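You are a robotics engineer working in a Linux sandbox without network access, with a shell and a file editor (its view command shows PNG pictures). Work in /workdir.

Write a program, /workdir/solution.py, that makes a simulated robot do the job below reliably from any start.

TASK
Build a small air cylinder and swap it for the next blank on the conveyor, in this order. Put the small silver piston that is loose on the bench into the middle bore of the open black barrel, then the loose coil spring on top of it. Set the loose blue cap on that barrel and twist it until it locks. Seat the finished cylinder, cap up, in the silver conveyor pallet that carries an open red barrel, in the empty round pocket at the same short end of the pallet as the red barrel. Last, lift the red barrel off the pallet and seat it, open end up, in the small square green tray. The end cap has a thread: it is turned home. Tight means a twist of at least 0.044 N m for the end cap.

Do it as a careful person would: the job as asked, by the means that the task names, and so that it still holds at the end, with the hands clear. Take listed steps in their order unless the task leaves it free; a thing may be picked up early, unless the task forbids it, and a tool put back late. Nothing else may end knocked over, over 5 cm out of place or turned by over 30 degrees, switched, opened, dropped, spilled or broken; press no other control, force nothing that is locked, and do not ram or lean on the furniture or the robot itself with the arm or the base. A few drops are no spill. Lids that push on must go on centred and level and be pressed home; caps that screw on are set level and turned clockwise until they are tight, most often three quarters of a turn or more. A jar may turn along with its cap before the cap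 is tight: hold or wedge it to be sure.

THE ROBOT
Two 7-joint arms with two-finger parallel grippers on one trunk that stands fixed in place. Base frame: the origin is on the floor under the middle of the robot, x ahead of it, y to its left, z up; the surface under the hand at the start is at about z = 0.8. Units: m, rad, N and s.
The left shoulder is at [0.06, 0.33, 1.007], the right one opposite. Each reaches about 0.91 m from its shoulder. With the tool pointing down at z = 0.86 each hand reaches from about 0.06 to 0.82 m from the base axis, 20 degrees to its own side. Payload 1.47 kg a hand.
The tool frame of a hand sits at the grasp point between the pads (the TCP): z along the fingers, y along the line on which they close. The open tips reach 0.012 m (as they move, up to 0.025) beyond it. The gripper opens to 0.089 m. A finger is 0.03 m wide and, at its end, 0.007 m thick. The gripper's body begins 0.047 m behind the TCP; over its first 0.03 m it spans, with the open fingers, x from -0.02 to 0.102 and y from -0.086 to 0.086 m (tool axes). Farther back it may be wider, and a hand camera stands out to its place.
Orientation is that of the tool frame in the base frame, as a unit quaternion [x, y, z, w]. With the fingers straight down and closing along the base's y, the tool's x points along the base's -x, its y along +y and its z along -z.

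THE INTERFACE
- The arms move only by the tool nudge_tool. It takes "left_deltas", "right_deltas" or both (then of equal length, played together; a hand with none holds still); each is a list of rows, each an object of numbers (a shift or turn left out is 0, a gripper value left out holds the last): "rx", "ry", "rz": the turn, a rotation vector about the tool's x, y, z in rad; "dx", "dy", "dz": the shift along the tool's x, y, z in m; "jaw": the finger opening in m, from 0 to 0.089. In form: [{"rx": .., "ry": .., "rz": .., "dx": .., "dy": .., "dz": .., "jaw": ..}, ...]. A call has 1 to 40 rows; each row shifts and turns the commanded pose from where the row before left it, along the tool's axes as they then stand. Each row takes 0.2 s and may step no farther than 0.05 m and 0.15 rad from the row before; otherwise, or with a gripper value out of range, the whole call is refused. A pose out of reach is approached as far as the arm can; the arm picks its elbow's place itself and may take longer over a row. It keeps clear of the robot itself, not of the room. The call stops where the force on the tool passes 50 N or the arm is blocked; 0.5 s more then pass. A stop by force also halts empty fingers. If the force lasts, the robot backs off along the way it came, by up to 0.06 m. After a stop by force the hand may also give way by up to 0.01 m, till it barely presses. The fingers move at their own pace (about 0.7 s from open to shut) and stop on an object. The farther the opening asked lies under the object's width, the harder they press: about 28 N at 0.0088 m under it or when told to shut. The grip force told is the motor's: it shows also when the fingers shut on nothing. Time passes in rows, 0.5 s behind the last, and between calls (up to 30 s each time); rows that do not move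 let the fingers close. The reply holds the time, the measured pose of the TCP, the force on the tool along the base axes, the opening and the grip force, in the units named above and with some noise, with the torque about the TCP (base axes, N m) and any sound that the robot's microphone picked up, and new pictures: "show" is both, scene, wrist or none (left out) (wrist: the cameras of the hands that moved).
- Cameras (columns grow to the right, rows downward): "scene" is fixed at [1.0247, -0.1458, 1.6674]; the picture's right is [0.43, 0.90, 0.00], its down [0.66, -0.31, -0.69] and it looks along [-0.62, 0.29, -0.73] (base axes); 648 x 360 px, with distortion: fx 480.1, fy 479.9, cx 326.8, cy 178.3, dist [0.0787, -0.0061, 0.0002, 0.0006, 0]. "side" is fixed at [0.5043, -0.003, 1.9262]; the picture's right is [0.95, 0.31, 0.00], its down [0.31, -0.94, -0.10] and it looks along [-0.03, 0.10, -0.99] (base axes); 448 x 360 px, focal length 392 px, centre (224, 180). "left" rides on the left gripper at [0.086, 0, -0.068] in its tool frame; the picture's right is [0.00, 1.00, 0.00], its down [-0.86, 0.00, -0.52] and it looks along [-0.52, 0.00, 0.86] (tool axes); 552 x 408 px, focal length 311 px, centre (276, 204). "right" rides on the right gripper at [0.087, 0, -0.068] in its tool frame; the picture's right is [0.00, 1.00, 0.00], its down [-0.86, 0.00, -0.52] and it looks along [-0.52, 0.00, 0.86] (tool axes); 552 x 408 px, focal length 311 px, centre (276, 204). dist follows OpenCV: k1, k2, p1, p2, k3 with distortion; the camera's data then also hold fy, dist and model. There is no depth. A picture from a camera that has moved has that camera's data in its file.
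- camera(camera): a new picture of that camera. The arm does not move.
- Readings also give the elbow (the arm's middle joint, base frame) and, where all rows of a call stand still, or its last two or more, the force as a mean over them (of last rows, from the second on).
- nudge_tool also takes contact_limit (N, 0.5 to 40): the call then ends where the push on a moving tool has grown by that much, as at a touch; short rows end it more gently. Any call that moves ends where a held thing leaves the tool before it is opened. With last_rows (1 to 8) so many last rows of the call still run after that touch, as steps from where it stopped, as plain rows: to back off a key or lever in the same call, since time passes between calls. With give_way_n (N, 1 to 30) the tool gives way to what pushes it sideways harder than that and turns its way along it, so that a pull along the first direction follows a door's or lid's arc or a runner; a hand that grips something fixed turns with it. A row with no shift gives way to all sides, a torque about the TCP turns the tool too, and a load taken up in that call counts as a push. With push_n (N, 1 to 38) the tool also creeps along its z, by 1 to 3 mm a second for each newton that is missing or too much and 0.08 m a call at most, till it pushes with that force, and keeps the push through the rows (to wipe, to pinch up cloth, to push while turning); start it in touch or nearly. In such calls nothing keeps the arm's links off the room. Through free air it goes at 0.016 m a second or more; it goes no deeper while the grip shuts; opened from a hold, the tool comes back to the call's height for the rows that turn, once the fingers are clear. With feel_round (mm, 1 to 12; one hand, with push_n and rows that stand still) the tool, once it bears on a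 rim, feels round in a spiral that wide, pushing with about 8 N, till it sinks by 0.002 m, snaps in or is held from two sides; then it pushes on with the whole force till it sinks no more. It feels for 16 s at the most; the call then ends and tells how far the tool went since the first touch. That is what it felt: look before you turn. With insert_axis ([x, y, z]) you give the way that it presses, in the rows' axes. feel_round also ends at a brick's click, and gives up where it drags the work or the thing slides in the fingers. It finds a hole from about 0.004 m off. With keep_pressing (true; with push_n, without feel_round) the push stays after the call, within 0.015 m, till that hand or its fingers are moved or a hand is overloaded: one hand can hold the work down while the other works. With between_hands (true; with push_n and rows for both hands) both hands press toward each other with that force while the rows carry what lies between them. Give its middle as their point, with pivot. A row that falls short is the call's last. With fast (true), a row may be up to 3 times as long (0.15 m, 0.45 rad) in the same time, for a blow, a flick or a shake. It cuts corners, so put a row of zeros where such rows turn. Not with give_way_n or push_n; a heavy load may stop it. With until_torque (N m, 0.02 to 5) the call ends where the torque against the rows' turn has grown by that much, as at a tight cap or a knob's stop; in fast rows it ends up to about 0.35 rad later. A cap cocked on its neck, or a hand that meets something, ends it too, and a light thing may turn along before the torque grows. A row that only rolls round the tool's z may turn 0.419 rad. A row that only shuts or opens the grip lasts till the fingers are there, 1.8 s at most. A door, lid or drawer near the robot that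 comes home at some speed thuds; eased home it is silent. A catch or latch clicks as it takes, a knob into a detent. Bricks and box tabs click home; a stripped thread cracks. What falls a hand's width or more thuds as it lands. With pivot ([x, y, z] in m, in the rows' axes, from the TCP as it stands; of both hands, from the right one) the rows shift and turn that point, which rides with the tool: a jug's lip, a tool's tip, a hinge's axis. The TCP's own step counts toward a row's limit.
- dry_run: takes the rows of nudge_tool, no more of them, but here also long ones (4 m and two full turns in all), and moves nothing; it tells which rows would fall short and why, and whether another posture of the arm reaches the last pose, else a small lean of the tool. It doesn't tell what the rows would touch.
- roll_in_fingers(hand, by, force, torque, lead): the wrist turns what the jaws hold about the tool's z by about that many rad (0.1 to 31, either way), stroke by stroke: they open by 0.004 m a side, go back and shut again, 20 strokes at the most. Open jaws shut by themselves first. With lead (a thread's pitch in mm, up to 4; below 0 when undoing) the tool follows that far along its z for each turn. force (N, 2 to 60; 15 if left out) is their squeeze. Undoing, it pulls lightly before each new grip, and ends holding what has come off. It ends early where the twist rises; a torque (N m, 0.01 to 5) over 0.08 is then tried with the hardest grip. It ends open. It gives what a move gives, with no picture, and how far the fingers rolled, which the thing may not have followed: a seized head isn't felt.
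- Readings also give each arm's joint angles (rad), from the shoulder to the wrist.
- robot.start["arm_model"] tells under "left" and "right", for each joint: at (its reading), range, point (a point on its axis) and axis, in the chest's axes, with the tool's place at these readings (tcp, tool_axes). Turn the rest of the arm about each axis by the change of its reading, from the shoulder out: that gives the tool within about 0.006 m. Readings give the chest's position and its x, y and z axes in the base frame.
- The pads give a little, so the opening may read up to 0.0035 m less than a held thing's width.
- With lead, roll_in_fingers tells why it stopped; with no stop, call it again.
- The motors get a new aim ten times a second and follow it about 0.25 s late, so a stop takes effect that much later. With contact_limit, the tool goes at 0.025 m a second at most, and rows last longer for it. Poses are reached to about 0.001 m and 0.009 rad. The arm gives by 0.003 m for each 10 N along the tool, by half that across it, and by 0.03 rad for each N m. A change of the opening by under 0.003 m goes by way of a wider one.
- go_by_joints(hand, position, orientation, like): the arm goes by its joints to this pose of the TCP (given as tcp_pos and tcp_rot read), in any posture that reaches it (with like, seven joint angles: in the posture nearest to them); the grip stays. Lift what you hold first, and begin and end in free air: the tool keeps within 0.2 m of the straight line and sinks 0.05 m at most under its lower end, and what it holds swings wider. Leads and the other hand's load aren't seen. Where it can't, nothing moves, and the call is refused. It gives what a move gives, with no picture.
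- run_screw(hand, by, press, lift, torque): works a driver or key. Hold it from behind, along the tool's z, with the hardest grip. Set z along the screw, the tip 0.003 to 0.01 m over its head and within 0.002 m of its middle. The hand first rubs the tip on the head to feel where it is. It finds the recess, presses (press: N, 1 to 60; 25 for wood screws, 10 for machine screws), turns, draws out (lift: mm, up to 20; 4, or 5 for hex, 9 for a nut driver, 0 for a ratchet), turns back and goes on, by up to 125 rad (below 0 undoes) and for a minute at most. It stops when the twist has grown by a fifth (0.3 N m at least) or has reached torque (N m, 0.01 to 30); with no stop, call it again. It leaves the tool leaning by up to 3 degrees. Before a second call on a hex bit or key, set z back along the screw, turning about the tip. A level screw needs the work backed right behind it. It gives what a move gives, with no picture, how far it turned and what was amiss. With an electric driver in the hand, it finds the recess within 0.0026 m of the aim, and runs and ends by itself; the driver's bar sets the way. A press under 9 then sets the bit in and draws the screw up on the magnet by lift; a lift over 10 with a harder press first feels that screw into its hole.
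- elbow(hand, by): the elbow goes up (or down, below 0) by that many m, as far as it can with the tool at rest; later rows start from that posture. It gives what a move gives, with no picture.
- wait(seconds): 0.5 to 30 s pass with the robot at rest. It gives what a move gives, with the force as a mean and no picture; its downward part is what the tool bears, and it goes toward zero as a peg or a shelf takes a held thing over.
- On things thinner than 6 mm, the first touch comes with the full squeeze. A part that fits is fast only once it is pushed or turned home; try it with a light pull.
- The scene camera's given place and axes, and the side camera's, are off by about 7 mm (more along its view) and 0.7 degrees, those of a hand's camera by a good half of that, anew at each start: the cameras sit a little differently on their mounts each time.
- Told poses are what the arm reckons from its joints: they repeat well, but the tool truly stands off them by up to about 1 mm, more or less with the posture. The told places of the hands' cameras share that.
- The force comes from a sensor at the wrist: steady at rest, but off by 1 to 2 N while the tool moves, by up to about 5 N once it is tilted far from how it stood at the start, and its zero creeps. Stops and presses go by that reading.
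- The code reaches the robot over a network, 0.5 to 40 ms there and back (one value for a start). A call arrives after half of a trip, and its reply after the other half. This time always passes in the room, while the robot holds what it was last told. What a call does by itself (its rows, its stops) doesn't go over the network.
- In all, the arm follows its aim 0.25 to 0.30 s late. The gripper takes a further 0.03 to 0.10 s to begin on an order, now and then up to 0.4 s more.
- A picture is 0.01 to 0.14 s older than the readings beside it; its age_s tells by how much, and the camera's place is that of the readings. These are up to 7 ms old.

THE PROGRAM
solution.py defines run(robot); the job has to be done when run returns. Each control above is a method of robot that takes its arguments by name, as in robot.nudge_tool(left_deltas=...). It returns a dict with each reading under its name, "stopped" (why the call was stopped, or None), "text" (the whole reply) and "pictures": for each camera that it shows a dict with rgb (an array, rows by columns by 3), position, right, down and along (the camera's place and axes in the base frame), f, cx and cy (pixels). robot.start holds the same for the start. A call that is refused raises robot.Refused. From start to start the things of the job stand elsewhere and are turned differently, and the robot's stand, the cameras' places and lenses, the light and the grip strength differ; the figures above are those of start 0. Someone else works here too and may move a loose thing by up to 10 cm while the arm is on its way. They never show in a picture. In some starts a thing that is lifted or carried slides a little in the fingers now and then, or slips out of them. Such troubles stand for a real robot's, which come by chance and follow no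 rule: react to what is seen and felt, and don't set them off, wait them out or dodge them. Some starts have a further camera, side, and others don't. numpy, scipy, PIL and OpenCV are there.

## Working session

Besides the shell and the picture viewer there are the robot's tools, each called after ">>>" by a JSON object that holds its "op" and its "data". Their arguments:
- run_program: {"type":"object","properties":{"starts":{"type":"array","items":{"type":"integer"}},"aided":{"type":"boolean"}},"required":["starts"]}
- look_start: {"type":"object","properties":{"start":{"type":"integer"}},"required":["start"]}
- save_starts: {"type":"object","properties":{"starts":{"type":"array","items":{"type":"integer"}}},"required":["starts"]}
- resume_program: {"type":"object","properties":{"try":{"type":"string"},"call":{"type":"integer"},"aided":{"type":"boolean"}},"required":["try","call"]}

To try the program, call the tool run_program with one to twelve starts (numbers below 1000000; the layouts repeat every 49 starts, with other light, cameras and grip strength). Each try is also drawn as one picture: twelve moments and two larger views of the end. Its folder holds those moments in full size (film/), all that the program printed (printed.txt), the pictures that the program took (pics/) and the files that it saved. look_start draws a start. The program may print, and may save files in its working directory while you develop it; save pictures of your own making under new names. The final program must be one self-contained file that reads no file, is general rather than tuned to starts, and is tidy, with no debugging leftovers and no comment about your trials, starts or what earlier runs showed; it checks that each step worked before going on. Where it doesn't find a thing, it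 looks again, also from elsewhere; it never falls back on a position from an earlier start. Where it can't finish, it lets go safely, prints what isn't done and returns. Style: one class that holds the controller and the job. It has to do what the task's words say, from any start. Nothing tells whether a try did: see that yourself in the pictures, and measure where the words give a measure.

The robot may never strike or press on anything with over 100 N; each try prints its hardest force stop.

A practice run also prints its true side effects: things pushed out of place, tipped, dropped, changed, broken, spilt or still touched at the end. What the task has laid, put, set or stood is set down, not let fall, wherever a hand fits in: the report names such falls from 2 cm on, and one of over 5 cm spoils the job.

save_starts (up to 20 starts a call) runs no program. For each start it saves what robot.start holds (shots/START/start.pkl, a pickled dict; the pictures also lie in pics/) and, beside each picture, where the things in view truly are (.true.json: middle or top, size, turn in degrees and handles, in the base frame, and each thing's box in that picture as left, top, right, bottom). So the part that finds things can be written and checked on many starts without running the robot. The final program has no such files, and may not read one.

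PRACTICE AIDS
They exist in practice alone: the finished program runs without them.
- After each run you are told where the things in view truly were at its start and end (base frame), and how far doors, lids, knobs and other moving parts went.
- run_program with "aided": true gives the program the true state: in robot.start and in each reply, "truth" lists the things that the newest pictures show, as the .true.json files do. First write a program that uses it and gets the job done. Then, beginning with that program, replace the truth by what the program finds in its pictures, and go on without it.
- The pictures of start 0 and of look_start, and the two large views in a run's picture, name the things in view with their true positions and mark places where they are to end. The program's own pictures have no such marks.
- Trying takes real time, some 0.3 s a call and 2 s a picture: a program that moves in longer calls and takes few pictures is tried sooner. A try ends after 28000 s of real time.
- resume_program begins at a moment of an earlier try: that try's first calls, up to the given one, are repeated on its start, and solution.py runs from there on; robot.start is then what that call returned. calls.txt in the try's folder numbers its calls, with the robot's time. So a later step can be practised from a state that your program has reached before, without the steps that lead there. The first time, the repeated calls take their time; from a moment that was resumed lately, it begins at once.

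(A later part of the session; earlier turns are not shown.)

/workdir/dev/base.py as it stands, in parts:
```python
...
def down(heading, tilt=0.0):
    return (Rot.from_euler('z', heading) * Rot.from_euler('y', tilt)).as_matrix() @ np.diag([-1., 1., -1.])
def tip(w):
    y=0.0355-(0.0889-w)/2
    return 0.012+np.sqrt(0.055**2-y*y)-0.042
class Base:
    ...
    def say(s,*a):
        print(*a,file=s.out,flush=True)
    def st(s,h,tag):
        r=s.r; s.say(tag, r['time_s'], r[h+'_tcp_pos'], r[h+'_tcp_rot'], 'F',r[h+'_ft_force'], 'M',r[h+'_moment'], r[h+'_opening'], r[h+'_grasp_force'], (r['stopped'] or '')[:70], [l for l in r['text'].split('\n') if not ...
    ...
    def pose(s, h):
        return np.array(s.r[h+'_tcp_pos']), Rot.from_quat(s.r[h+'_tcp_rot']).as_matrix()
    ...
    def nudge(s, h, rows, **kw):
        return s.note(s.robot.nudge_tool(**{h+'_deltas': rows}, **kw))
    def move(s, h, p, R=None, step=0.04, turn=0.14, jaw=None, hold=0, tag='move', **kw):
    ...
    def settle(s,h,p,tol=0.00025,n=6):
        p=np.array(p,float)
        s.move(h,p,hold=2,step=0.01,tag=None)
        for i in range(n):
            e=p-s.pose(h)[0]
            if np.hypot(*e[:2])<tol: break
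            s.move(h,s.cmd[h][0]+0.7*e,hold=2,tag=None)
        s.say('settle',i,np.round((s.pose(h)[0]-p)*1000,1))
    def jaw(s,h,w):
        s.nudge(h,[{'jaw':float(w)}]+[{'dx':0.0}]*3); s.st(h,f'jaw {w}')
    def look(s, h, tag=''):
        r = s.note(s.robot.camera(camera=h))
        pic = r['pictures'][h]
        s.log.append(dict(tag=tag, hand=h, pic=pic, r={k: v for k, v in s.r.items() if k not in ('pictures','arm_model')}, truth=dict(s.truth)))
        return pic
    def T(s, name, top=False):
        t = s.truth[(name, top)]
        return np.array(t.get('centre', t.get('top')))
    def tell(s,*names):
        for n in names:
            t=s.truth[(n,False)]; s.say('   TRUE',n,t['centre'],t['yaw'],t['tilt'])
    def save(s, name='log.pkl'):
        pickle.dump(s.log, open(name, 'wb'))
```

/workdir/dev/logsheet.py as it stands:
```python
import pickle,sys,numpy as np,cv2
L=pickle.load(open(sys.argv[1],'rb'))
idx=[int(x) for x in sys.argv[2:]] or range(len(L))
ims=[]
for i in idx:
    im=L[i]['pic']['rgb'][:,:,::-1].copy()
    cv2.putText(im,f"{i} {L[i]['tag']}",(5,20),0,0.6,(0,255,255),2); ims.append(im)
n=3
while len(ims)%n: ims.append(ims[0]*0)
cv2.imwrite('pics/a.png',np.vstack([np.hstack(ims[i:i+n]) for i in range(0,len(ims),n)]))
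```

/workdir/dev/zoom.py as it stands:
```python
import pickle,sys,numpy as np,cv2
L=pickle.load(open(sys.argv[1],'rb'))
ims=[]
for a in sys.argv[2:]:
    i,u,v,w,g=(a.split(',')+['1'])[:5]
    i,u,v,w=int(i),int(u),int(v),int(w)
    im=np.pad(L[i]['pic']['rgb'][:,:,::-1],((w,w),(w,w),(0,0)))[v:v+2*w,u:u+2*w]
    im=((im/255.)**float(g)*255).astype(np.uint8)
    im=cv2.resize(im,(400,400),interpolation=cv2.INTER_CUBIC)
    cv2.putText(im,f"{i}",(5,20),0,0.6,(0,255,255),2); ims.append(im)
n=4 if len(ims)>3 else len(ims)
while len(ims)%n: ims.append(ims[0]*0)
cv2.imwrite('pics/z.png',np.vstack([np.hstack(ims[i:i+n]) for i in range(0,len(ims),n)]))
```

View /workdir/pics/a.png

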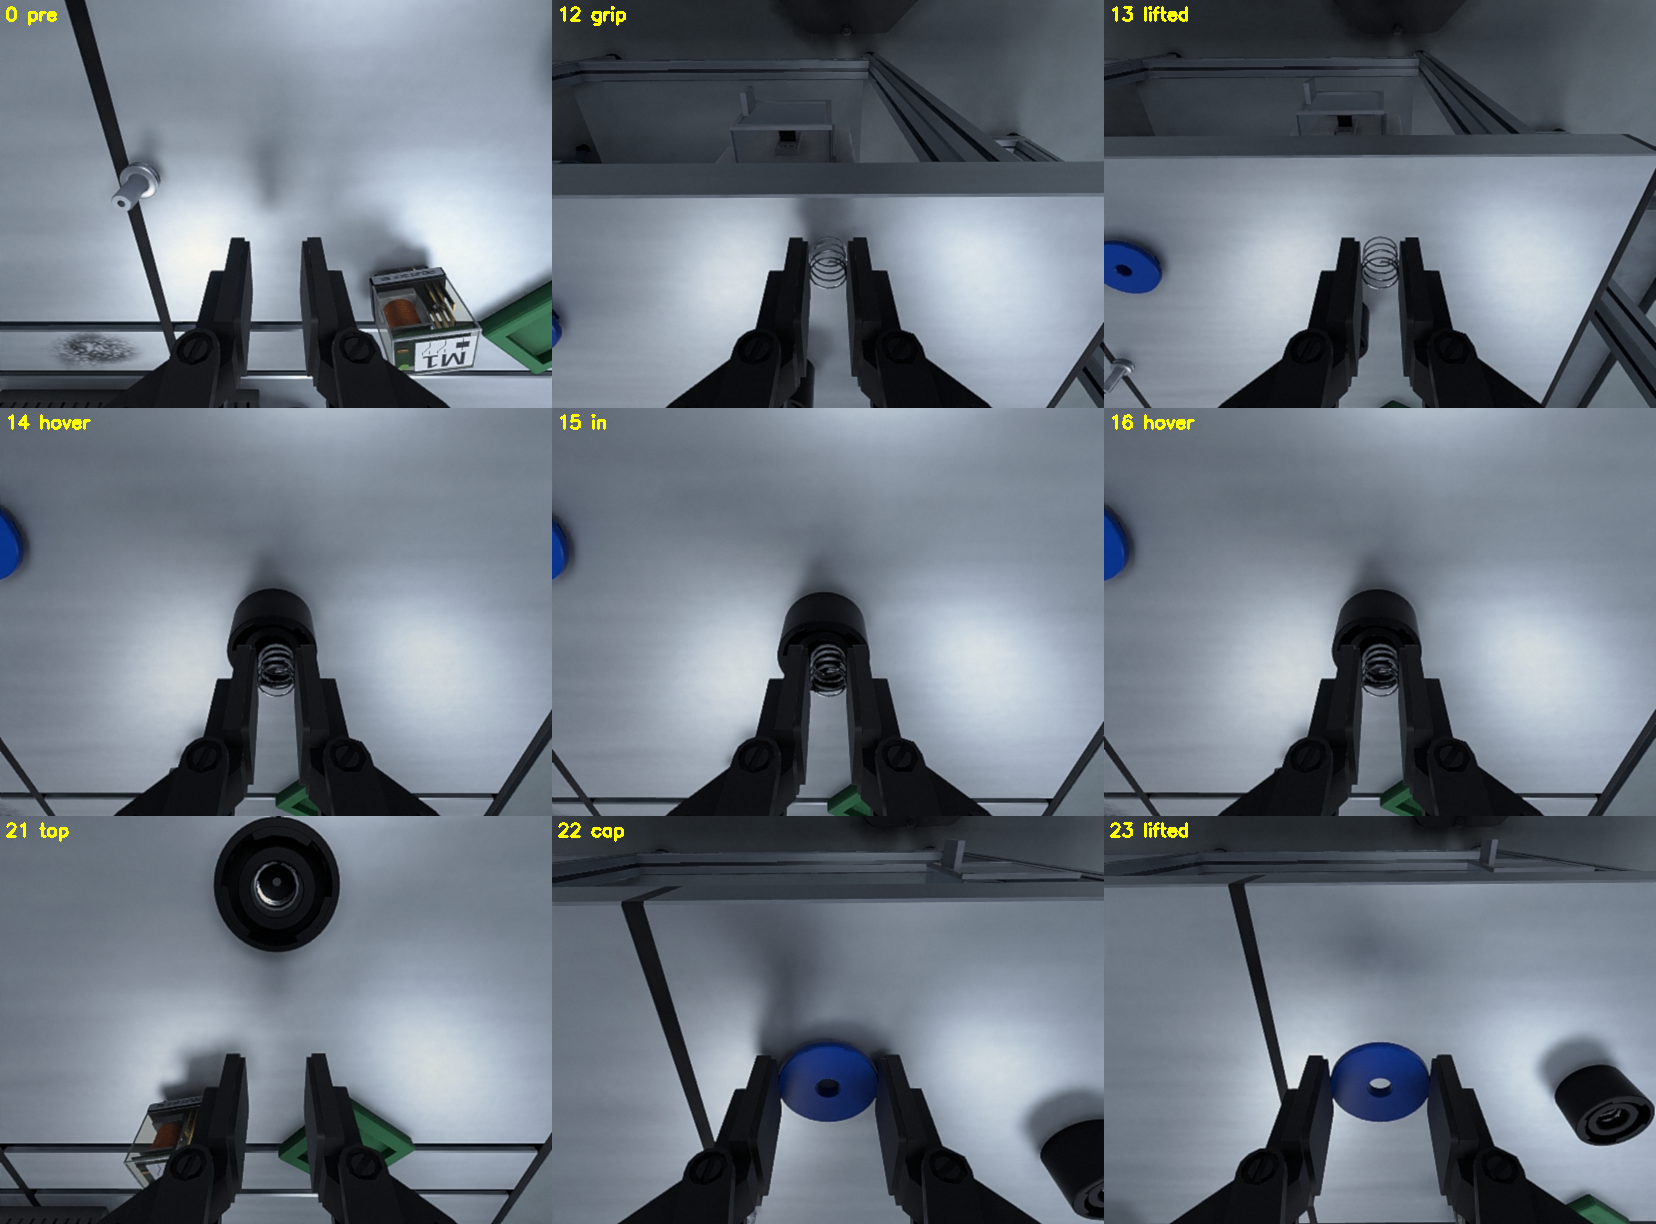

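```bash
cd /workdir; cat > dev/e4.py <<'E'
def run(robot):
    b = Base(robot); h='right'; Z=np.array([0,0,1.])
    try:
        def tr(tag):
            b.st(h,tag); 
        p,R=b.pose(h)
        b.nudge(h,[{'dz':0.0}]*4,push_n=5); tr('push')
        for i in range(14):
            b.nudge(h,[{'rz':0.1}]*3+[{'rz':0.0}]*3,push_n=5); tr(f'turn {i}')
            if i%2: b.look(h,'turn'); b.tell('end cap','narrow-bore barrel')
        b.cmd[h]=b.pose(h)
        b.jaw(h,0.05); b.move(h,b.cmd[h][0]+0.06*Z); b.look(h,'after'); b.tell('end cap','narrow-bore barrel')
        b.move(h,[0.4,-0.15,0.92],down(0),hold=3)
        p=b.cmd[h][0].copy(); D=[]
        for ax,sg,n in ((0,1,30),(0,-1,30),(1,1,30),(1,-1,20),(2,-1,30)):
            for i in range(n):
                p[ax]+=sg*0.0001
                b.move(h,p,hold=1,tag=None); D.append(np.r_[p,b.pose(h)[0],b.r[h+'_tcp_rot']])
        np.save('sweep.npy',D)
    finally:
        b.save()
E
cat dev/base.py dev/e4.py > solution.py; tail -3 runs/006_start0/calls.txt | cut -c1-200
```

```text
115 127.5 s camera
116 129.1 s nudge_tool
117 129.1 s camera
```

>>> {"op": "resume_program", "data": {"try": "006_start0", "call": 117, "aided": true}}

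```text
start 0: the program ran to its end; ended at 300 s after 166 calls; force stops 0; side effects: none; picture: runs/007_start0/film.png
truly, at the start (base frame, m): small piston middle [0.444, -0.192, 0.811], turned 26.0 degrees; barrel black top [0.367, -0.074, 0.802], turned -153.0 degrees; coil spring middle [0.277, -0.046, 0.808], turned -3.0 degrees; narrow-bore barrel middle [0.367, -0.074, 0.812], turned -116.0 degrees; pallet 07 front left pocket top [0.711, 0.274, 0.965], turned -90.0 degrees; wide-bore barrel middle [0.711, 0.208, 0.977], turned -80.0 degrees; green sample tray top [0.518, -0.033, 0.804], turned 141.0 degrees; end cap middle [0.319, -0.2, 0.804], turned -90.0 degrees; relay module middle [0.489, -0.125, 0.821], turned -78.0 degrees; green sample tray middle [0.518, -0.033, 0.805], turned 141.0 degrees
truly, at the end (base frame, m): small piston middle [0.425, -0.251, 0.811], turned 32.0 degrees; barrel black top [0.369, -0.074, 0.802], turned -32.0 degrees; coil spring middle [0.369, -0.074, 0.81], turned 120.0 degrees; narrow-bore barrel middle [0.369, -0.074, 0.812], turned 5.0 degrees; pallet 07 front left pocket top [0.711, 0.274, 0.965], turned -90.0 degrees; wide-bore barrel middle [0.711, 0.208, 0.977], turned -80.0 degrees; green sample tray top [0.518, -0.033, 0.804], turned 141.0 degrees; end cap middle [0.368, -0.073, 0.828], turned 30.0 degrees; relay module middle [0.489, -0.125, 0.821], turned -78.0 degrees; green sample tray middle [0.518, -0.033, 0.805], turned 141.0 degrees; left data plug middle [0.714, 0.011, 0.856], turned -90.0 degrees; right data plug front screw middle [0.703, -0.345, 0.864], turned to 0.0 degrees (shut 0.0, open 720.0); right data plug middle [0.727, -0.345, 0.856], turned -90.0 degrees
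truly, parts that move: belt start button slides from 0 (shut) to 3 (open) mm: -0 at the start, -0 to -0 on the way, -0 at the end; right data plug front screw turns from 0 (shut) to 720 (open) degrees: 0 at the start, 0 to 0 on the way, 0 at the end; main switch turns from 0 (shut) to 90 (open) degrees: 90 at the start, 90 to 90 on the way, 90 at the end; left data plug front screw turns from 0 (shut) to 720 (open) degrees: 0 at the start, 0 to 0 on the way, 0 at the end; belt stop button slides from 0 (shut) to 3 (open) mm: -0 at the start, -0 to -0 on the way, -0 at the end; cap feed button slides from 0 (shut) to 3 (open) mm: -0 at the start, -0 to -0 on the way, -0 at the end
```

```bash
cd /workdir; cat runs/007_start0/say.txt | cut -c1-170; python3 -c "
import numpy as np
np.set_printoptions(precision=1,suppress=True,linewidth=220)
D=np.load('runs/007_start0/sweep.npy'); o=np.array([.4,-.15,.92])
last=None
for d in D:
    m=((d[3:6]-o)*1000).round(1)
    if last is None or np.abs(m-last).max()>0.15: print('cmd',(d[:3]-o)*1000,'meas',m,d[6:]*1000)
    last=m
"
```

```text
push 130.5 [0.3674, -0.0737, 0.8536] [0.001, 1.0, 0.002, 0.002] F [-0.1, -0.2, 4.3] M [0.04, 0.1, 0.01] 0.0399 25.0  
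turn 0 132.3 [0.3685, -0.0732, 0.8537] [0.149, 0.989, 0.005, 0.002] F [1.0, -0.5, 3.8] M [0.02, 0.06, 0.01] 0.0399 25.6  
turn 1 134.1 [0.3674, -0.073, 0.8533] [0.295, 0.956, 0.003, 0.001] F [-0.1, -0.3, 3.9] M [0.04, 0.08, 0.03] 0.0399 25.0  
   TRUE end cap [0.367, -0.073, 0.828] -124.0 1
   TRUE narrow-bore barrel [0.367, -0.073, 0.812] -147.0 0
turn 2 135.9 [0.3682, -0.0729, 0.8534] [0.434, 0.901, 0.003, 0.002] F [-0.7, -1.0, 5.5] M [0.09, 0.06, 0.03] 0.0399 24.8  
turn 3 137.7 [0.3681, -0.073, 0.8533] [0.564, 0.826, 0.007, 0.0] F [-0.8, 0.5, 5.3] M [0.08, 0.03, 0.03] 0.0399 25.3  
   TRUE end cap [0.368, -0.073, 0.828] -159.0 2
   TRUE narrow-bore barrel [0.367, -0.072, 0.812] 178.0 0
turn 4 139.5 [0.3681, -0.0727, 0.8533] [0.681, 0.732, 0.007, 0.0] F [-0.4, 0.8, 4.9] M [0.07, -0.02, 0.04] 0.0399 24.9  
turn 5 141.3 [0.3683, -0.0727, 0.8534] [0.783, 0.623, 0.004, 0.0] F [1.2, 0.5, 4.6] M [-0.01, -0.05, 0.04] 0.0399 24.4  
   TRUE end cap [0.368, -0.073, 0.828] 167.0 1
   TRUE narrow-bore barrel [0.368, -0.072, 0.812] 144.0 0
turn 6 143.1 [0.3686, -0.0726, 0.8534] [0.867, 0.498, 0.007, -0.001] F [1.2, 0.6, 4.5] M [0.04, -0.01, 0.04] 0.0399 25.6  
turn 7 144.9 [0.3686, -0.0729, 0.8534] [0.932, 0.362, 0.005, -0.002] F [0.3, 0.4, 5.1] M [-0.01, 0.01, 0.04] 0.0399 24.9  
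   TRUE end cap [0.368, -0.073, 0.828] 132.0 2
   TRUE narrow-bore barrel [0.369, -0.072, 0.813] 110.0 0
turn 8 146.7 [0.3691, -0.073, 0.8535] [0.976, 0.219, 0.002, -0.001] F [0.7, -0.2, 4.6] M [-0.06, -0.02, 0.03] 0.0399 24.9  
turn 9 148.4 [0.369, -0.0735, 0.8536] [0.998, 0.07, 0.006, -0.001] F [1.4, -0.3, 4.8] M [-0.05, 0.02, 0.04] 0.0399 25.2  
   TRUE end cap [0.369, -0.073, 0.828] 98.0 2
   TRUE narrow-bore barrel [0.37, -0.073, 0.812] 75.0 0
turn 10 150.3 [0.3689, -0.0731, 0.8535] [0.997, -0.079, 0.001, -0.002] F [0.9, -0.8, 4.7] M [-0.13, 0.01, 0.05] 0.0399 25.0  
turn 11 152.1 [0.3691, -0.0734, 0.8536] [0.974, -0.226, 0.003, -0.004] F [0.8, -0.7, 5.1] M [-0.1, 0.04, 0.05] 0.0399 25.2  
   TRUE end cap [0.369, -0.073, 0.829] 64.0 1
   TRUE narrow-bore barrel [0.37, -0.073, 0.812] 41.0 0
turn 12 153.9 [0.3689, -0.0735, 0.8536] [0.929, -0.37, 0.003, -0.003] F [0.8, -1.2, 5.4] M [-0.08, 0.08, 0.05] 0.0399 24.8  
turn 13 155.6 [0.3682, -0.0738, 0.8536] [0.862, -0.507, 0.001, -0.002] F [0.8, -0.5, 3.6] M [-0.04, 0.04, 0.02] 0.0399 24.7  
   TRUE end cap [0.368, -0.073, 0.829] 29.0 1
   TRUE narrow-bore barrel [0.369, -0.074, 0.813] 6.0 0
jaw 0.05 157.3 [0.367, -0.0741, 0.8515] [0.862, -0.507, 0.001, -0.002] F [0.5, 0.0, 0.0] M [0.01, 0.08, 0.0] 0.0501 0.0  
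move 158.2 [0.3672, -0.0742, 0.9108] [0.862, -0.507, 0.002, -0.003] F [0.4, -0.1, 0.1] M [0.01, 0.09, 0.0] 0.0501 0.0  
   TRUE end cap [0.368, -0.073, 0.828] 30.0 8
   TRUE narrow-bore barrel [0.369, -0.074, 0.812] 5.0 0
move 162.5 [0.3986, -0.1506, 0.9172] [-0.002, 1.0, 0.001, -0.002] F [0.3, -0.1, 0.0] M [0.03, 0.05, 0.0] 0.0501 0.1  
cmd [0.1 0.  0. ] meas [-0.7 -0.2 -2.7] [  -2. 1000.    1.   -2.]
cmd [0.4 0.  0. ] meas [-0.2 -0.4 -2.9] [  -2. 1000.    1.   -2.]
cmd [1.3 0.  0. ] meas [ 0.5 -1.  -2.9] [  -2. 1000.    1.   -2.]
cmd [2.1 0.  0. ] meas [ 1.1  0.  -2.9] [  -2. 1000.    1.   -2.]
cmd [2.4 0.  0. ] meas [ 2.  -0.4 -3.2] [  -2. 1000.    1.   -2.]
cmd [2. 0. 0.] meas [ 1.1 -0.1 -2.8] [  -2. 1000.    1.   -2.]
cmd [1.6 0.  0. ] meas [ 0.9 -0.8 -3.1] [  -2. 1000.    1.   -2.]
cmd [0.9 0.  0. ] meas [-0.1 -0.6 -3.1] [  -2. 1000.    1.   -2.]
cmd [0.  0.3 0. ] meas [-1.1 -0.2 -3. ] [  -2. 1000.    1.   -2.]
cmd [0.  1.1 0. ] meas [-0.6  0.8 -3. ] [  -2. 1000.    1.   -2.]
cmd [0.  2.2 0. ] meas [-0.2  1.8 -2.9] [  -2. 1000.    1.   -2.]
cmd [0.  2.7 0. ] meas [-1.2  2.2 -2.9] [  -2. 1000.    1.   -2.]
cmd [0.  2.1 0. ] meas [-0.3  2.  -3. ] [  -2. 1000.    1.   -2.]
cmd [0.  1.8 0. ] meas [-0.9  0.9 -2.9] [  -2. 1000.    1.   -2.]
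cmd [ 0.   1.  -0.6] meas [-0.7  0.9 -4. ] [  -2. 1000.    1.   -2.]
cmd [ 0.   1.  -1.6] meas [-0.8  0.7 -4.9] [  -2. 1000.    1.   -2.]
cmd [ 0.   1.  -2.6] meas [-0.7  1.  -6. ] [  -2. 1000.    1.   -2.]
```

```bash
cd /workdir; cat > dev/e5.py <<'E'
def run(robot):
    b = Base(robot); h='right'; Z=np.array([0,0,1.])
    try:
        B=np.array([0.367,-0.074,0.857])
        b.move(h,B+0.01*Z,down(0))
        b.move(h,[0.38,-0.1,1.05])
        b.move(h,[0.40,-0.03,1.05],down(-1.57,1.57),hold=2)
        b.move('left',[0.40,0.2,1.2],down(2.3))
        b.move('left',[0.40,0.2,1.2],down(4.71,-0.4))
        b.move('left',[0.40,0.045,1.10],down(4.71,-0.78),hold=2); b.look('left','under')
        b.move('left',[0.40,0.03,1.125],down(4.71,-0.2),hold=2); b.look('left','side')
        b.move('left',[0.40,0.25,1.2],down(4.0))
        b.move(h,[0.38,-0.1,1.05],down(0))
        b.move(h,B+0.03*Z,hold=2)
        b.move(h,b.cmd[h][0]+B-b.pose(h)[0],hold=2)
        for i in range(13):
            b.move(h,B,down(-np.radians(10*i)),hold=1,tag=None)
            b.move(h,b.cmd[h][0]+B-b.pose(h)[0],hold=1,tag=None)
            b.move(h,b.cmd[h][0]-0.01*Z,step=0.001,contact_limit=2,tag=f'peck {10*i}')
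            z=b.pose(h)[0][2]
            b.move(h,b.cmd[h][0]+(B[2]-z)*Z,tag=None)
        b.look(h); b.tell('end cap','narrow-bore barrel')
    finally:
        b.save()
E
cat dev/base.py dev/e5.py > solution.py
```

```text
(no output)
```

>>> {"op": "resume_program", "data": {"try": "006_start0", "call": 117, "aided": true}}

```text
start 0: the program ran to its end; ended at 218 s after 66 calls; force stops 0; side effects: cap spare is still touched; picture: runs/008_start0/film.png
truly, at the start (base frame, m): small piston middle [0.444, -0.192, 0.811], turned 26.0 degrees; barrel black top [0.367, -0.074, 0.802], turned -153.0 degrees; coil spring middle [0.277, -0.046, 0.808], turned -3.0 degrees; narrow-bore barrel middle [0.367, -0.074, 0.812], turned -116.0 degrees; pallet 07 front left pocket top [0.711, 0.274, 0.965], turned -90.0 degrees; wide-bore barrel middle [0.711, 0.208, 0.977], turned -80.0 degrees; green sample tray top [0.518, -0.033, 0.804], turned 141.0 degrees; end cap middle [0.319, -0.2, 0.804], turned -90.0 degrees; relay module middle [0.489, -0.125, 0.821], turned -78.0 degrees; green sample tray middle [0.518, -0.033, 0.805], turned 141.0 degrees
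truly, at the end (base frame, m): small piston middle [0.425, -0.251, 0.811], turned 32.0 degrees; barrel black top [0.367, -0.074, 0.809], turned -173.0 degrees; coil spring middle [0.366, -0.074, 0.817], turned -22.0 degrees; narrow-bore barrel middle [0.367, -0.074, 0.819], turned -136.0 degrees; pallet 07 front left pocket top [0.711, 0.274, 0.965], turned -90.0 degrees; wide-bore barrel middle [0.711, 0.208, 0.977], turned -80.0 degrees; green sample tray top [0.518, -0.033, 0.804], turned 141.0 degrees; end cap middle [0.367, -0.074, 0.832], turned 159.0 degrees; relay module middle [0.489, -0.125, 0.821], turned -78.0 degrees; green sample tray middle [0.518, -0.033, 0.805], turned 141.0 degrees; left data plug middle [0.714, 0.011, 0.856], turned -90.0 degrees; right data plug front screw middle [0.703, -0.345, 0.864], turned to 0.0 degrees (shut 0.0, open 720.0); workpiece pallet middle [0.766, 0.241, 0.951], turned -90.0 degrees
truly, parts that move: right data plug front screw turns from 0 (shut) to 720 (open) degrees: 0 at the start, 0 to 0 on the way, 0 at the end
```

```bash
cd /workdir; cat runs/008_start0/say.txt | cut -c1-170; python3 dev/logsheet.py runs/008_start0/log.pkl
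```

```text
move 129.9 [0.3676, -0.0749, 0.8665] [0.001, 1.0, 0.001, 0.002] F [0.3, -0.2, 0.0] M [0.04, 0.04, 0.0] 0.0399 24.6  
move 131.5 [0.38, -0.1012, 1.0498] [0.001, 1.0, 0.0, 0.002] F [0.3, 0.0, -0.3] M [0.02, 0.05, 0.0] 0.0399 24.5  
move 135.4 [0.4008, -0.0313, 1.0503] [0.5, 0.5, 0.5, -0.5] F [-2.5, 0.0, -1.7] M [0.29, 0.03, -0.31] 0.0399 24.6  
move 139.4 [0.4005, 0.2003, 1.2007] [0.914, -0.407, -0.001, 0.002] F [0.1, 0.1, -0.2] M [-0.01, 0.0, 0.0] 0.0888 0.1  
move 143.7 [0.4005, 0.2001, 1.2008] [0.693, 0.693, -0.143, 0.139] F [0.4, 0.3, -0.2] M [-0.04, 0.04, -0.01] 0.0888 0.1  
move 145.7 [0.3997, 0.0449, 1.1004] [0.655, 0.655, -0.268, 0.267] F [-0.3, 0.7, -0.5] M [-0.12, -0.03, 0.03] 0.0888 0.1  
move 147.7 [0.3996, 0.0302, 1.1257] [0.705, 0.702, -0.073, 0.069] F [0.0, 0.5, 0.2] M [-0.05, 0.01, -0.01] 0.0888 0.0  
move 149.5 [0.4006, 0.2507, 1.2004] [0.91, 0.414, -0.001, 0.002] F [0.1, 0.1, -0.4] M [0.0, 0.0, 0.0] 0.0888 0.1  
move 153.1 [0.38, -0.1009, 1.0503] [0.0, 1.0, 0.002, 0.0] F [0.4, 0.0, -0.2] M [0.0, 0.06, 0.02] 0.0399 25.1  
move 155.1 [0.3671, -0.0749, 0.8871] [0.0, 1.0, 0.003, -0.002] F [0.3, -0.4, -0.1] M [0.06, 0.06, 0.01] 0.0399 24.8  
move 156.3 [0.3677, -0.0743, 0.8565] [0.0, 1.0, 0.003, -0.002] F [0.2, 0.0, 0.1] M [0.0, 0.04, 0.01] 0.0399 24.9  
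peck 0 159.9 [0.3667, -0.0736, 0.8537] [0.0, 1.0, 0.003, -0.002] F [0.4, 0.0, 0.7] M [0.01, 0.06, 0.01] 0.0399 24.6 stopped in row 6 (right hand): the force on the tool c
peck 10 164.6 [0.3669, -0.0734, 0.8544] [0.086, 0.996, 0.0, 0.002] F [0.1, 0.1, 1.1] M [0.0, 0.01, 0.01] 0.0393 23.5 stopped in row 6 (right hand): the force on the tool 
peck 20 169.2 [0.3673, -0.0734, 0.8541] [0.175, 0.985, 0.001, -0.001] F [0.2, 0.1, 0.2] M [-0.01, 0.01, 0.0] 0.0393 23.9 stopped in row 5 (right hand): the force on the t
peck 30 174.0 [0.3677, -0.0741, 0.8541] [0.259, 0.966, -0.003, 0.003] F [0.0, -0.2, 0.5] M [0.01, 0.0, 0.01] 0.0393 23.4 stopped in row 7 (right hand): the force on the t
peck 40 178.5 [0.3668, -0.0738, 0.8539] [0.341, 0.94, -0.001, -0.001] F [0.5, 0.1, 0.8] M [-0.02, 0.09, 0.0] 0.0393 24.0 stopped in row 5 (right hand): the force on the t
peck 50 183.1 [0.3676, -0.0744, 0.8541] [0.423, 0.906, 0.002, -0.001] F [-0.1, -0.1, 1.4] M [-0.01, 0.01, 0.0] 0.0393 24.0 stopped in row 5 (right hand): the force on the
peck 60 187.5 [0.367, -0.0736, 0.8541] [0.499, 0.866, -0.001, 0.0] F [0.1, 0.1, 0.4] M [-0.03, 0.03, 0.01] 0.0393 23.9 stopped in row 5 (right hand): the force on the too
peck 70 192.2 [0.3676, -0.0734, 0.8543] [0.573, 0.82, 0.0, 0.0] F [-0.1, 0.1, 0.4] M [0.0, 0.0, 0.01] 0.0393 23.6 stopped in row 6 (right hand): the force on the tool cha
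peck 80 196.9 [0.3668, -0.0734, 0.8541] [0.644, 0.765, -0.001, -0.001] F [0.2, 0.1, 0.1] M [-0.02, 0.02, 0.01] 0.0393 24.1 stopped in row 6 (right hand): the force on the
peck 90 201.4 [0.3673, -0.0732, 0.8541] [0.707, 0.708, 0.0, 0.0] F [-0.2, -0.2, 0.1] M [0.01, -0.03, 0.0] 0.0393 23.9 stopped in row 5 (right hand): the force on the tool
peck 100 206.7 [0.367, -0.0739, 0.8509] [0.767, 0.642, 0.0, 0.0] F [0.1, 0.8, 0.2] M [-0.09, 0.01, 0.0] 0.0393 23.7 stopped in row 9 (right hand): the force on the tool c
peck 110 211.9 [0.3669, -0.0739, 0.8508] [0.819, 0.574, 0.001, 0.001] F [0.3, -0.1, -0.1] M [0.01, 0.05, 0.0] 0.0393 24.0 stopped in row 9 (right hand): the force on the 
peck 120 217.3 [0.3669, -0.0738, 0.8509] [0.867, 0.498, 0.001, 0.0] F [0.2, 0.2, 0.7] M [-0.01, 0.03, 0.0] 0.0393 23.5 stopped in row 10 (right hand): the force on the to
   TRUE end cap [0.367, -0.074, 0.832] 159.0 0
   TRUE narrow-bore barrel [0.367, -0.074, 0.819] -136.0 0
```

View /workdir/pics/a.png

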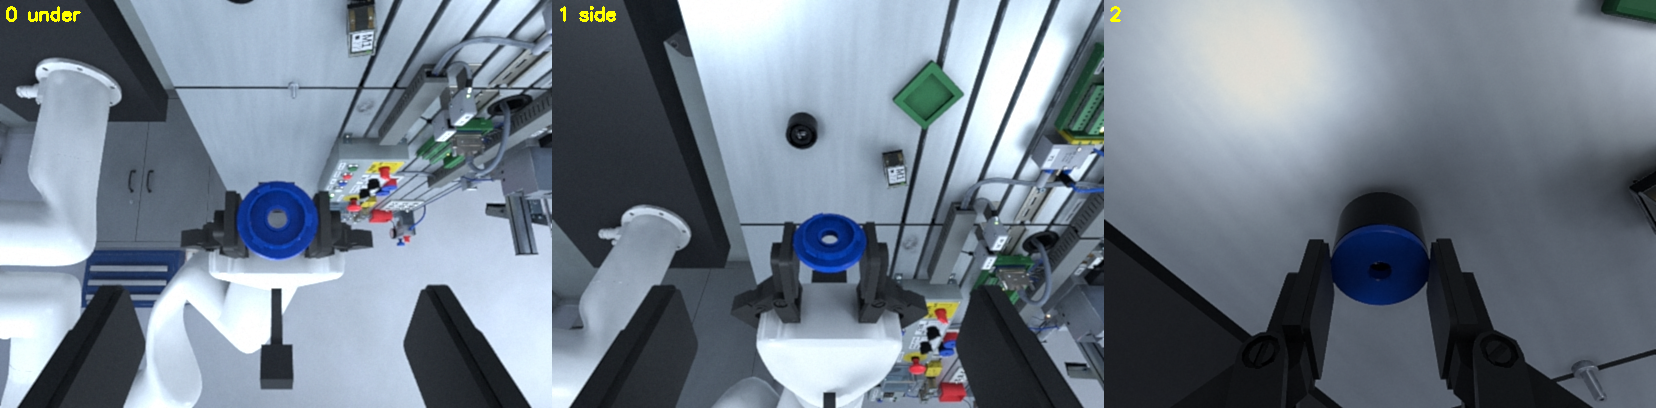

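```bash
cd /workdir; python3 dev/zoom.py runs/008_start0/log.pkl 0,277,220,50,0.6 1,278,240,50,0.6 2,276,250,65,0.5; grep -n "nudge" runs/008_start0/calls.txt | tail -16
```

```text
167:167 198.9 s nudge_tool
168:168 199.9 s nudge_tool
169:169 201.4 s nudge_tool
170:170 202.2 s nudge_tool
171:171 203.4 s nudge_tool
172:172 204.4 s nudge_tool
173:173 206.7 s nudge_tool
174:174 207.4 s nudge_tool
175:175 208.6 s nudge_tool
176:176 209.6 s nudge_tool
177:177 211.9 s nudge_tool
178:178 212.7 s nudge_tool
179:179 213.9 s nudge_tool
180:180 214.9 s nudge_tool
181:181 217.3 s nudge_tool
182:182 218.1 s nudge_tool
```

View /workdir/pics/z.png

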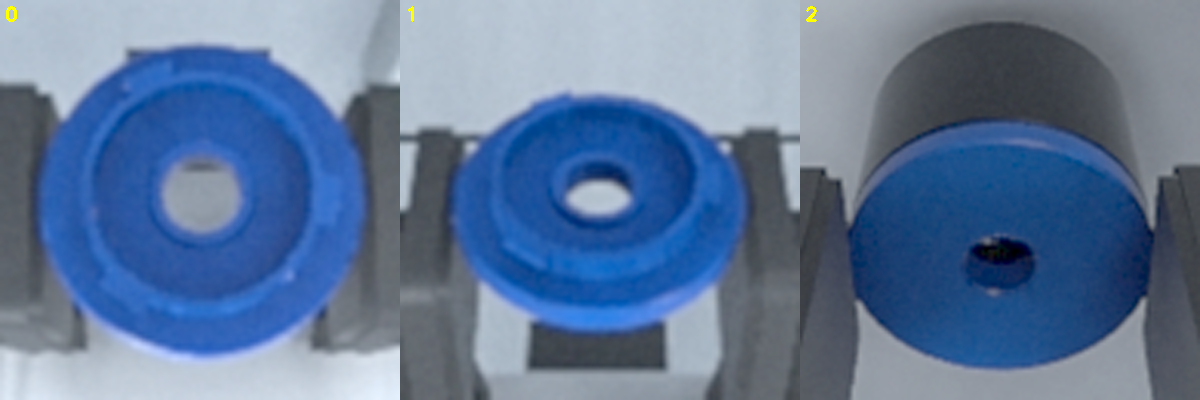

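```bash
cd /workdir; cat > dev/e6.py <<'E'
def run(robot):
    b = Base(robot); h='right'; Z=np.array([0,0,1.])
    try:
        b.look(h); b.tell('end cap','narrow-bore barrel')
        for F,n in ((3,2),(8,3),(15,5),(25,3)):
            b.nudge(h,[{'dz':0.0}]*5,push_n=F); b.st(h,f'push {F}')
            for i in range(n):
                b.nudge(h,[{'rz':0.07}]*3+[{'rz':0.0}]*3,push_n=F); b.st(h,f'turn {i}')
                b.look(h,'turn'); b.tell('end cap','narrow-bore barrel')
        b.cmd[h]=b.pose(h)
        b.move(h,b.cmd[h][0]+0.005*Z)
        b.jaw(h,0.05); b.move(h,b.cmd[h][0]+0.06*Z); b.look(h,'after'); b.tell('end cap','narrow-bore barrel')
    finally:
        b.save()
E
cat dev/base.py dev/e6.py > solution.py
```

```text
(no output)
```

>>> {"op": "resume_program", "data": {"try": "008_start0", "call": 181, "aided": true}}

```text
start 0: the program ran to its end; ended at 252 s after 35 calls; force stops 0; side effects: none; picture: runs/009_start0/film.png
truly, at the start (base frame, m): small piston middle [0.444, -0.192, 0.811], turned 26.0 degrees; barrel black top [0.367, -0.074, 0.802], turned -153.0 degrees; coil spring middle [0.277, -0.046, 0.808], turned -3.0 degrees; narrow-bore barrel middle [0.367, -0.074, 0.812], turned -116.0 degrees; pallet 07 front left pocket top [0.711, 0.274, 0.965], turned -90.0 degrees; wide-bore barrel middle [0.711, 0.208, 0.977], turned -80.0 degrees; green sample tray top [0.518, -0.033, 0.804], turned 141.0 degrees; end cap middle [0.319, -0.2, 0.804], turned -90.0 degrees; relay module middle [0.489, -0.125, 0.821], turned -78.0 degrees; green sample tray middle [0.518, -0.033, 0.805], turned 141.0 degrees
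truly, at the end (base frame, m): small piston middle [0.425, -0.251, 0.811], turned 32.0 degrees; barrel black top [0.372, -0.071, 0.802], turned 149.0 degrees; coil spring middle [0.372, -0.071, 0.81], turned -60.0 degrees; narrow-bore barrel middle [0.372, -0.071, 0.812], turned -174.0 degrees; pallet 07 front left pocket top [0.711, 0.274, 0.965], turned -90.0 degrees; wide-bore barrel middle [0.711, 0.208, 0.977], turned -80.0 degrees; green sample tray top [0.518, -0.033, 0.804], turned 141.0 degrees; end cap middle [0.372, -0.071, 0.825], turned 87.0 degrees; relay module middle [0.489, -0.125, 0.821], turned -78.0 degrees; green sample tray middle [0.518, -0.033, 0.805], turned 141.0 degrees; left data plug middle [0.714, 0.011, 0.856], turned -90.0 degrees; right data plug front screw middle [0.703, -0.345, 0.864], turned to 0.0 degrees (shut 0.0, open 720.0); workpiece pallet middle [0.766, 0.241, 0.951], turned -90.0 degrees
truly, parts that move: right data plug front screw turns from 0 (shut) to 720 (open) degrees: 0 at the start, 0 to 0 on the way, 0 at the end
```

```bash
cd /workdir; cat runs/009_start0/say.txt | cut -c1-170
```

```text
   TRUE end cap [0.366, -0.074, 0.829] -117.0 0
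   TRUE narrow-bore barrel [0.367, -0.074, 0.812] -116.0 0
push 3 219.0 [0.3669, -0.0736, 0.8577] [0.866, 0.5, 0.003, -0.002] F [0.6, 0.6, 2.1] M [0.01, -0.01, 0.01] 0.03 0.1  
turn 0 220.8 [0.3665, -0.0736, 0.8577] [0.913, 0.408, 0.002, 0.0] F [-0.3, -0.6, 3.4] M [-0.02, 0.04, 0.01] 0.03 0.2  
   TRUE end cap [0.366, -0.074, 0.829] -129.0 0
   TRUE narrow-bore barrel [0.366, -0.074, 0.812] -117.0 0
turn 1 222.6 [0.3664, -0.0739, 0.8577] [0.952, 0.307, 0.003, 0.0] F [0.3, 0.5, 3.0] M [0.0, 0.06, 0.0] 0.03 0.4  
   TRUE end cap [0.366, -0.074, 0.829] -142.0 0
   TRUE narrow-bore barrel [0.366, -0.074, 0.812] -118.0 0
push 8 224.3 [0.3667, -0.0737, 0.8577] [0.952, 0.307, 0.003, 0.0] F [-1.1, -1.5, 7.4] M [-0.01, 0.13, 0.0] 0.03 0.3  
turn 0 226.0 [0.368, -0.0729, 0.8575] [0.978, 0.207, 0.005, -0.003] F [0.2, 0.0, 8.3] M [-0.05, 0.03, 0.0] 0.03 0.2  
   TRUE end cap [0.367, -0.072, 0.829] -154.0 0
   TRUE narrow-bore barrel [0.367, -0.073, 0.812] -125.0 0
turn 1 227.9 [0.3681, -0.0731, 0.8574] [0.995, 0.103, 0.002, -0.003] F [0.3, -0.8, 8.2] M [-0.07, 0.02, 0.0] 0.03 0.1  
   TRUE end cap [0.367, -0.073, 0.829] -166.0 0
   TRUE narrow-bore barrel [0.367, -0.073, 0.812] -125.0 0
turn 2 229.7 [0.3679, -0.0729, 0.8574] [1.0, -0.002, 0.003, -0.004] F [0.4, -0.5, 8.0] M [-0.12, 0.0, 0.01] 0.03 0.2  
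   TRUE end cap [0.367, -0.072, 0.829] -178.0 0
   TRUE narrow-bore barrel [0.367, -0.073, 0.812] -125.0 0
push 15 231.3 [0.368, -0.0727, 0.8572] [1.0, -0.002, 0.004, -0.004] F [-1.1, -1.8, 15.7] M [-0.14, 0.04, 0.01] 0.0303 2.4  
turn 0 233.1 [0.3672, -0.0722, 0.8539] [0.994, -0.108, 0.003, -0.003] F [-1.7, -0.9, 13.8] M [0.0, 0.1, 0.01] 0.0303 1.3  
   TRUE end cap [0.368, -0.071, 0.825] 171.0 0
   TRUE narrow-bore barrel [0.368, -0.071, 0.812] -133.0 0
turn 1 234.9 [0.368, -0.0719, 0.854] [0.978, -0.208, 0.002, -0.005] F [-2.4, -0.9, 14.8] M [-0.05, 0.12, 0.0] 0.0303 1.0  
   TRUE end cap [0.369, -0.071, 0.825] 160.0 0
   TRUE narrow-bore barrel [0.369, -0.071, 0.812] -133.0 0
turn 2 236.7 [0.3683, -0.0717, 0.8538] [0.951, -0.31, 0.003, -0.005] F [-2.0, -0.3, 15.1] M [-0.05, 0.09, 0.01] 0.0303 1.8  
   TRUE end cap [0.37, -0.071, 0.825] 147.0 0
   TRUE narrow-bore barrel [0.37, -0.071, 0.812] -134.0 0
turn 3 238.5 [0.3688, -0.0716, 0.8536] [0.913, -0.408, 0.0, -0.005] F [-1.2, 0.0, 14.5] M [0.0, 0.11, 0.0] 0.0303 0.9  
   TRUE end cap [0.37, -0.071, 0.825] 135.0 0
   TRUE narrow-bore barrel [0.37, -0.071, 0.812] -134.0 0
turn 4 240.3 [0.3691, -0.0714, 0.8535] [0.865, -0.501, 0.002, -0.006] F [0.0, 1.0, 14.2] M [0.02, 0.06, 0.01] 0.0309 1.7  
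   TRUE end cap [0.371, -0.071, 0.825] 123.0 0
   TRUE narrow-bore barrel [0.371, -0.071, 0.812] -138.0 0
push 25 242.0 [0.3699, -0.0706, 0.853] [0.865, -0.502, 0.002, -0.005] F [-2.3, -2.8, 25.8] M [-0.18, 0.24, 0.0] 0.0312 3.3  
turn 0 243.8 [0.3708, -0.0699, 0.8531] [0.807, -0.591, 0.001, -0.012] F [-0.4, -0.8, 24.1] M [-0.1, 0.05, 0.01] 0.0315 4.5  
   TRUE end cap [0.373, -0.069, 0.825] 111.0 0
   TRUE narrow-bore barrel [0.373, -0.069, 0.812] -150.0 0
turn 1 245.6 [0.3713, -0.0695, 0.8531] [0.741, -0.672, 0.003, -0.012] F [1.0, -0.9, 23.6] M [-0.05, -0.06, 0.01] 0.0315 5.8  
   TRUE end cap [0.373, -0.069, 0.825] 99.0 0
   TRUE narrow-bore barrel [0.374, -0.069, 0.812] -162.0 0
turn 2 247.4 [0.3718, -0.0693, 0.8531] [-0.665, 0.747, -0.002, 0.014] F [1.3, 0.2, 24.8] M [-0.03, 0.0, 0.02] 0.0321 5.3  
   TRUE end cap [0.374, -0.07, 0.825] 87.0 0
   TRUE narrow-bore barrel [0.374, -0.07, 0.812] -174.0 0
move 248.2 [0.3708, -0.0704, 0.8533] [-0.665, 0.747, -0.001, 0.011] F [2.0, 2.9, 15.3] M [0.01, 0.0, 0.01] 0.0309 1.9  
jaw 0.05 250.7 [0.3709, -0.0708, 0.854] [-0.665, 0.747, -0.001, 0.011] F [0.6, 0.0, -0.2] M [0.01, 0.1, 0.0] 0.0495 0.0  
move 251.6 [0.3678, -0.0736, 0.9032] [-0.665, 0.747, 0.001, 0.005] F [-0.1, 0.1, 0.0] M [-0.01, -0.01, 0.01] 0.0495 0.1  
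   TRUE end cap [0.372, -0.071, 0.825] 87.0 0
   TRUE narrow-bore barrel [0.372, -0.071, 0.812] -174.0 0
```

```bash
cd /workdir; cat > dev/e7.py <<'E'
def run(robot):
    b = Base(robot); h='right'; Z=np.array([0,0,1.])
    def rel():
        c,k=b.truth[('end cap',False)],b.truth[('narrow-bore barrel',False)]
        b.say('     rel',(c['yaw']-k['yaw'])%120-120,'cap',c['centre'],c['tilt'],'bar',k['centre'],k['yaw'])
        return c['yaw']-k['yaw']
    try:
        B=b.T('narrow-bore barrel'); 
        want,F={367:(-56,12),416:(-70,20),425:(-83,30)}[int(round(B[0]*1000))]
        c=b.T('end cap'); c[2]=0.8
        for i in range(2):
            b.move(h,c+0.1*Z,down(-0.5),jaw=0.05); b.look(h); c=b.T('end cap'); c[2]=0.8
        b.settle(h,c+(0.0045+tip(0.04))*Z,n=1)
        b.jaw(h,0.028); b.look(h,'cap')
        b.move(h,b.cmd[h][0]+0.06*Z,hold=2)
        for i in range(2):
            B=b.T('narrow-bore barrel'); B[2]=0.8
            b.move(h,B+(0.06+tip(0.04))*Z,hold=2); b.look(h)
        d=(want-rel()+60)%120-60
        b.move(h,B+(0.034+tip(0.04))*Z,down(-0.5+np.radians(d)),hold=2)
        b.settle(h,B+(0.034+tip(0.04))*Z,n=2); b.look(h,'hover'); rel()
        b.move(h,b.cmd[h][0]-0.012*Z,step=0.001,contact_limit=3,tag='on'); b.look(h,'on'); rel()
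        b.nudge(h,[{'dz':0.0}]*5,push_n=F); b.st(h,f'push {F}'); b.look(h); rel()
        for tq,n in ((0.02,10),(0.03,10),(0.03,10),(0.05,10),(0.08,10),(0.12,10),(0.2,10)):
            b.nudge(h,[{'rz':0.035}]*n,push_n=F,until_torque=tq); b.st(h,f'turn {tq}')
            b.look(h,'turn'); rel()
        b.jaw(h,0.05); b.cmd[h]=b.pose(h); b.move(h,b.cmd[h][0]+0.06*Z); b.look(h,'after'); rel()
    finally:
        b.save()
E
cat dev/base.py dev/e7.py > solution.py
```

```text
(no output)
```

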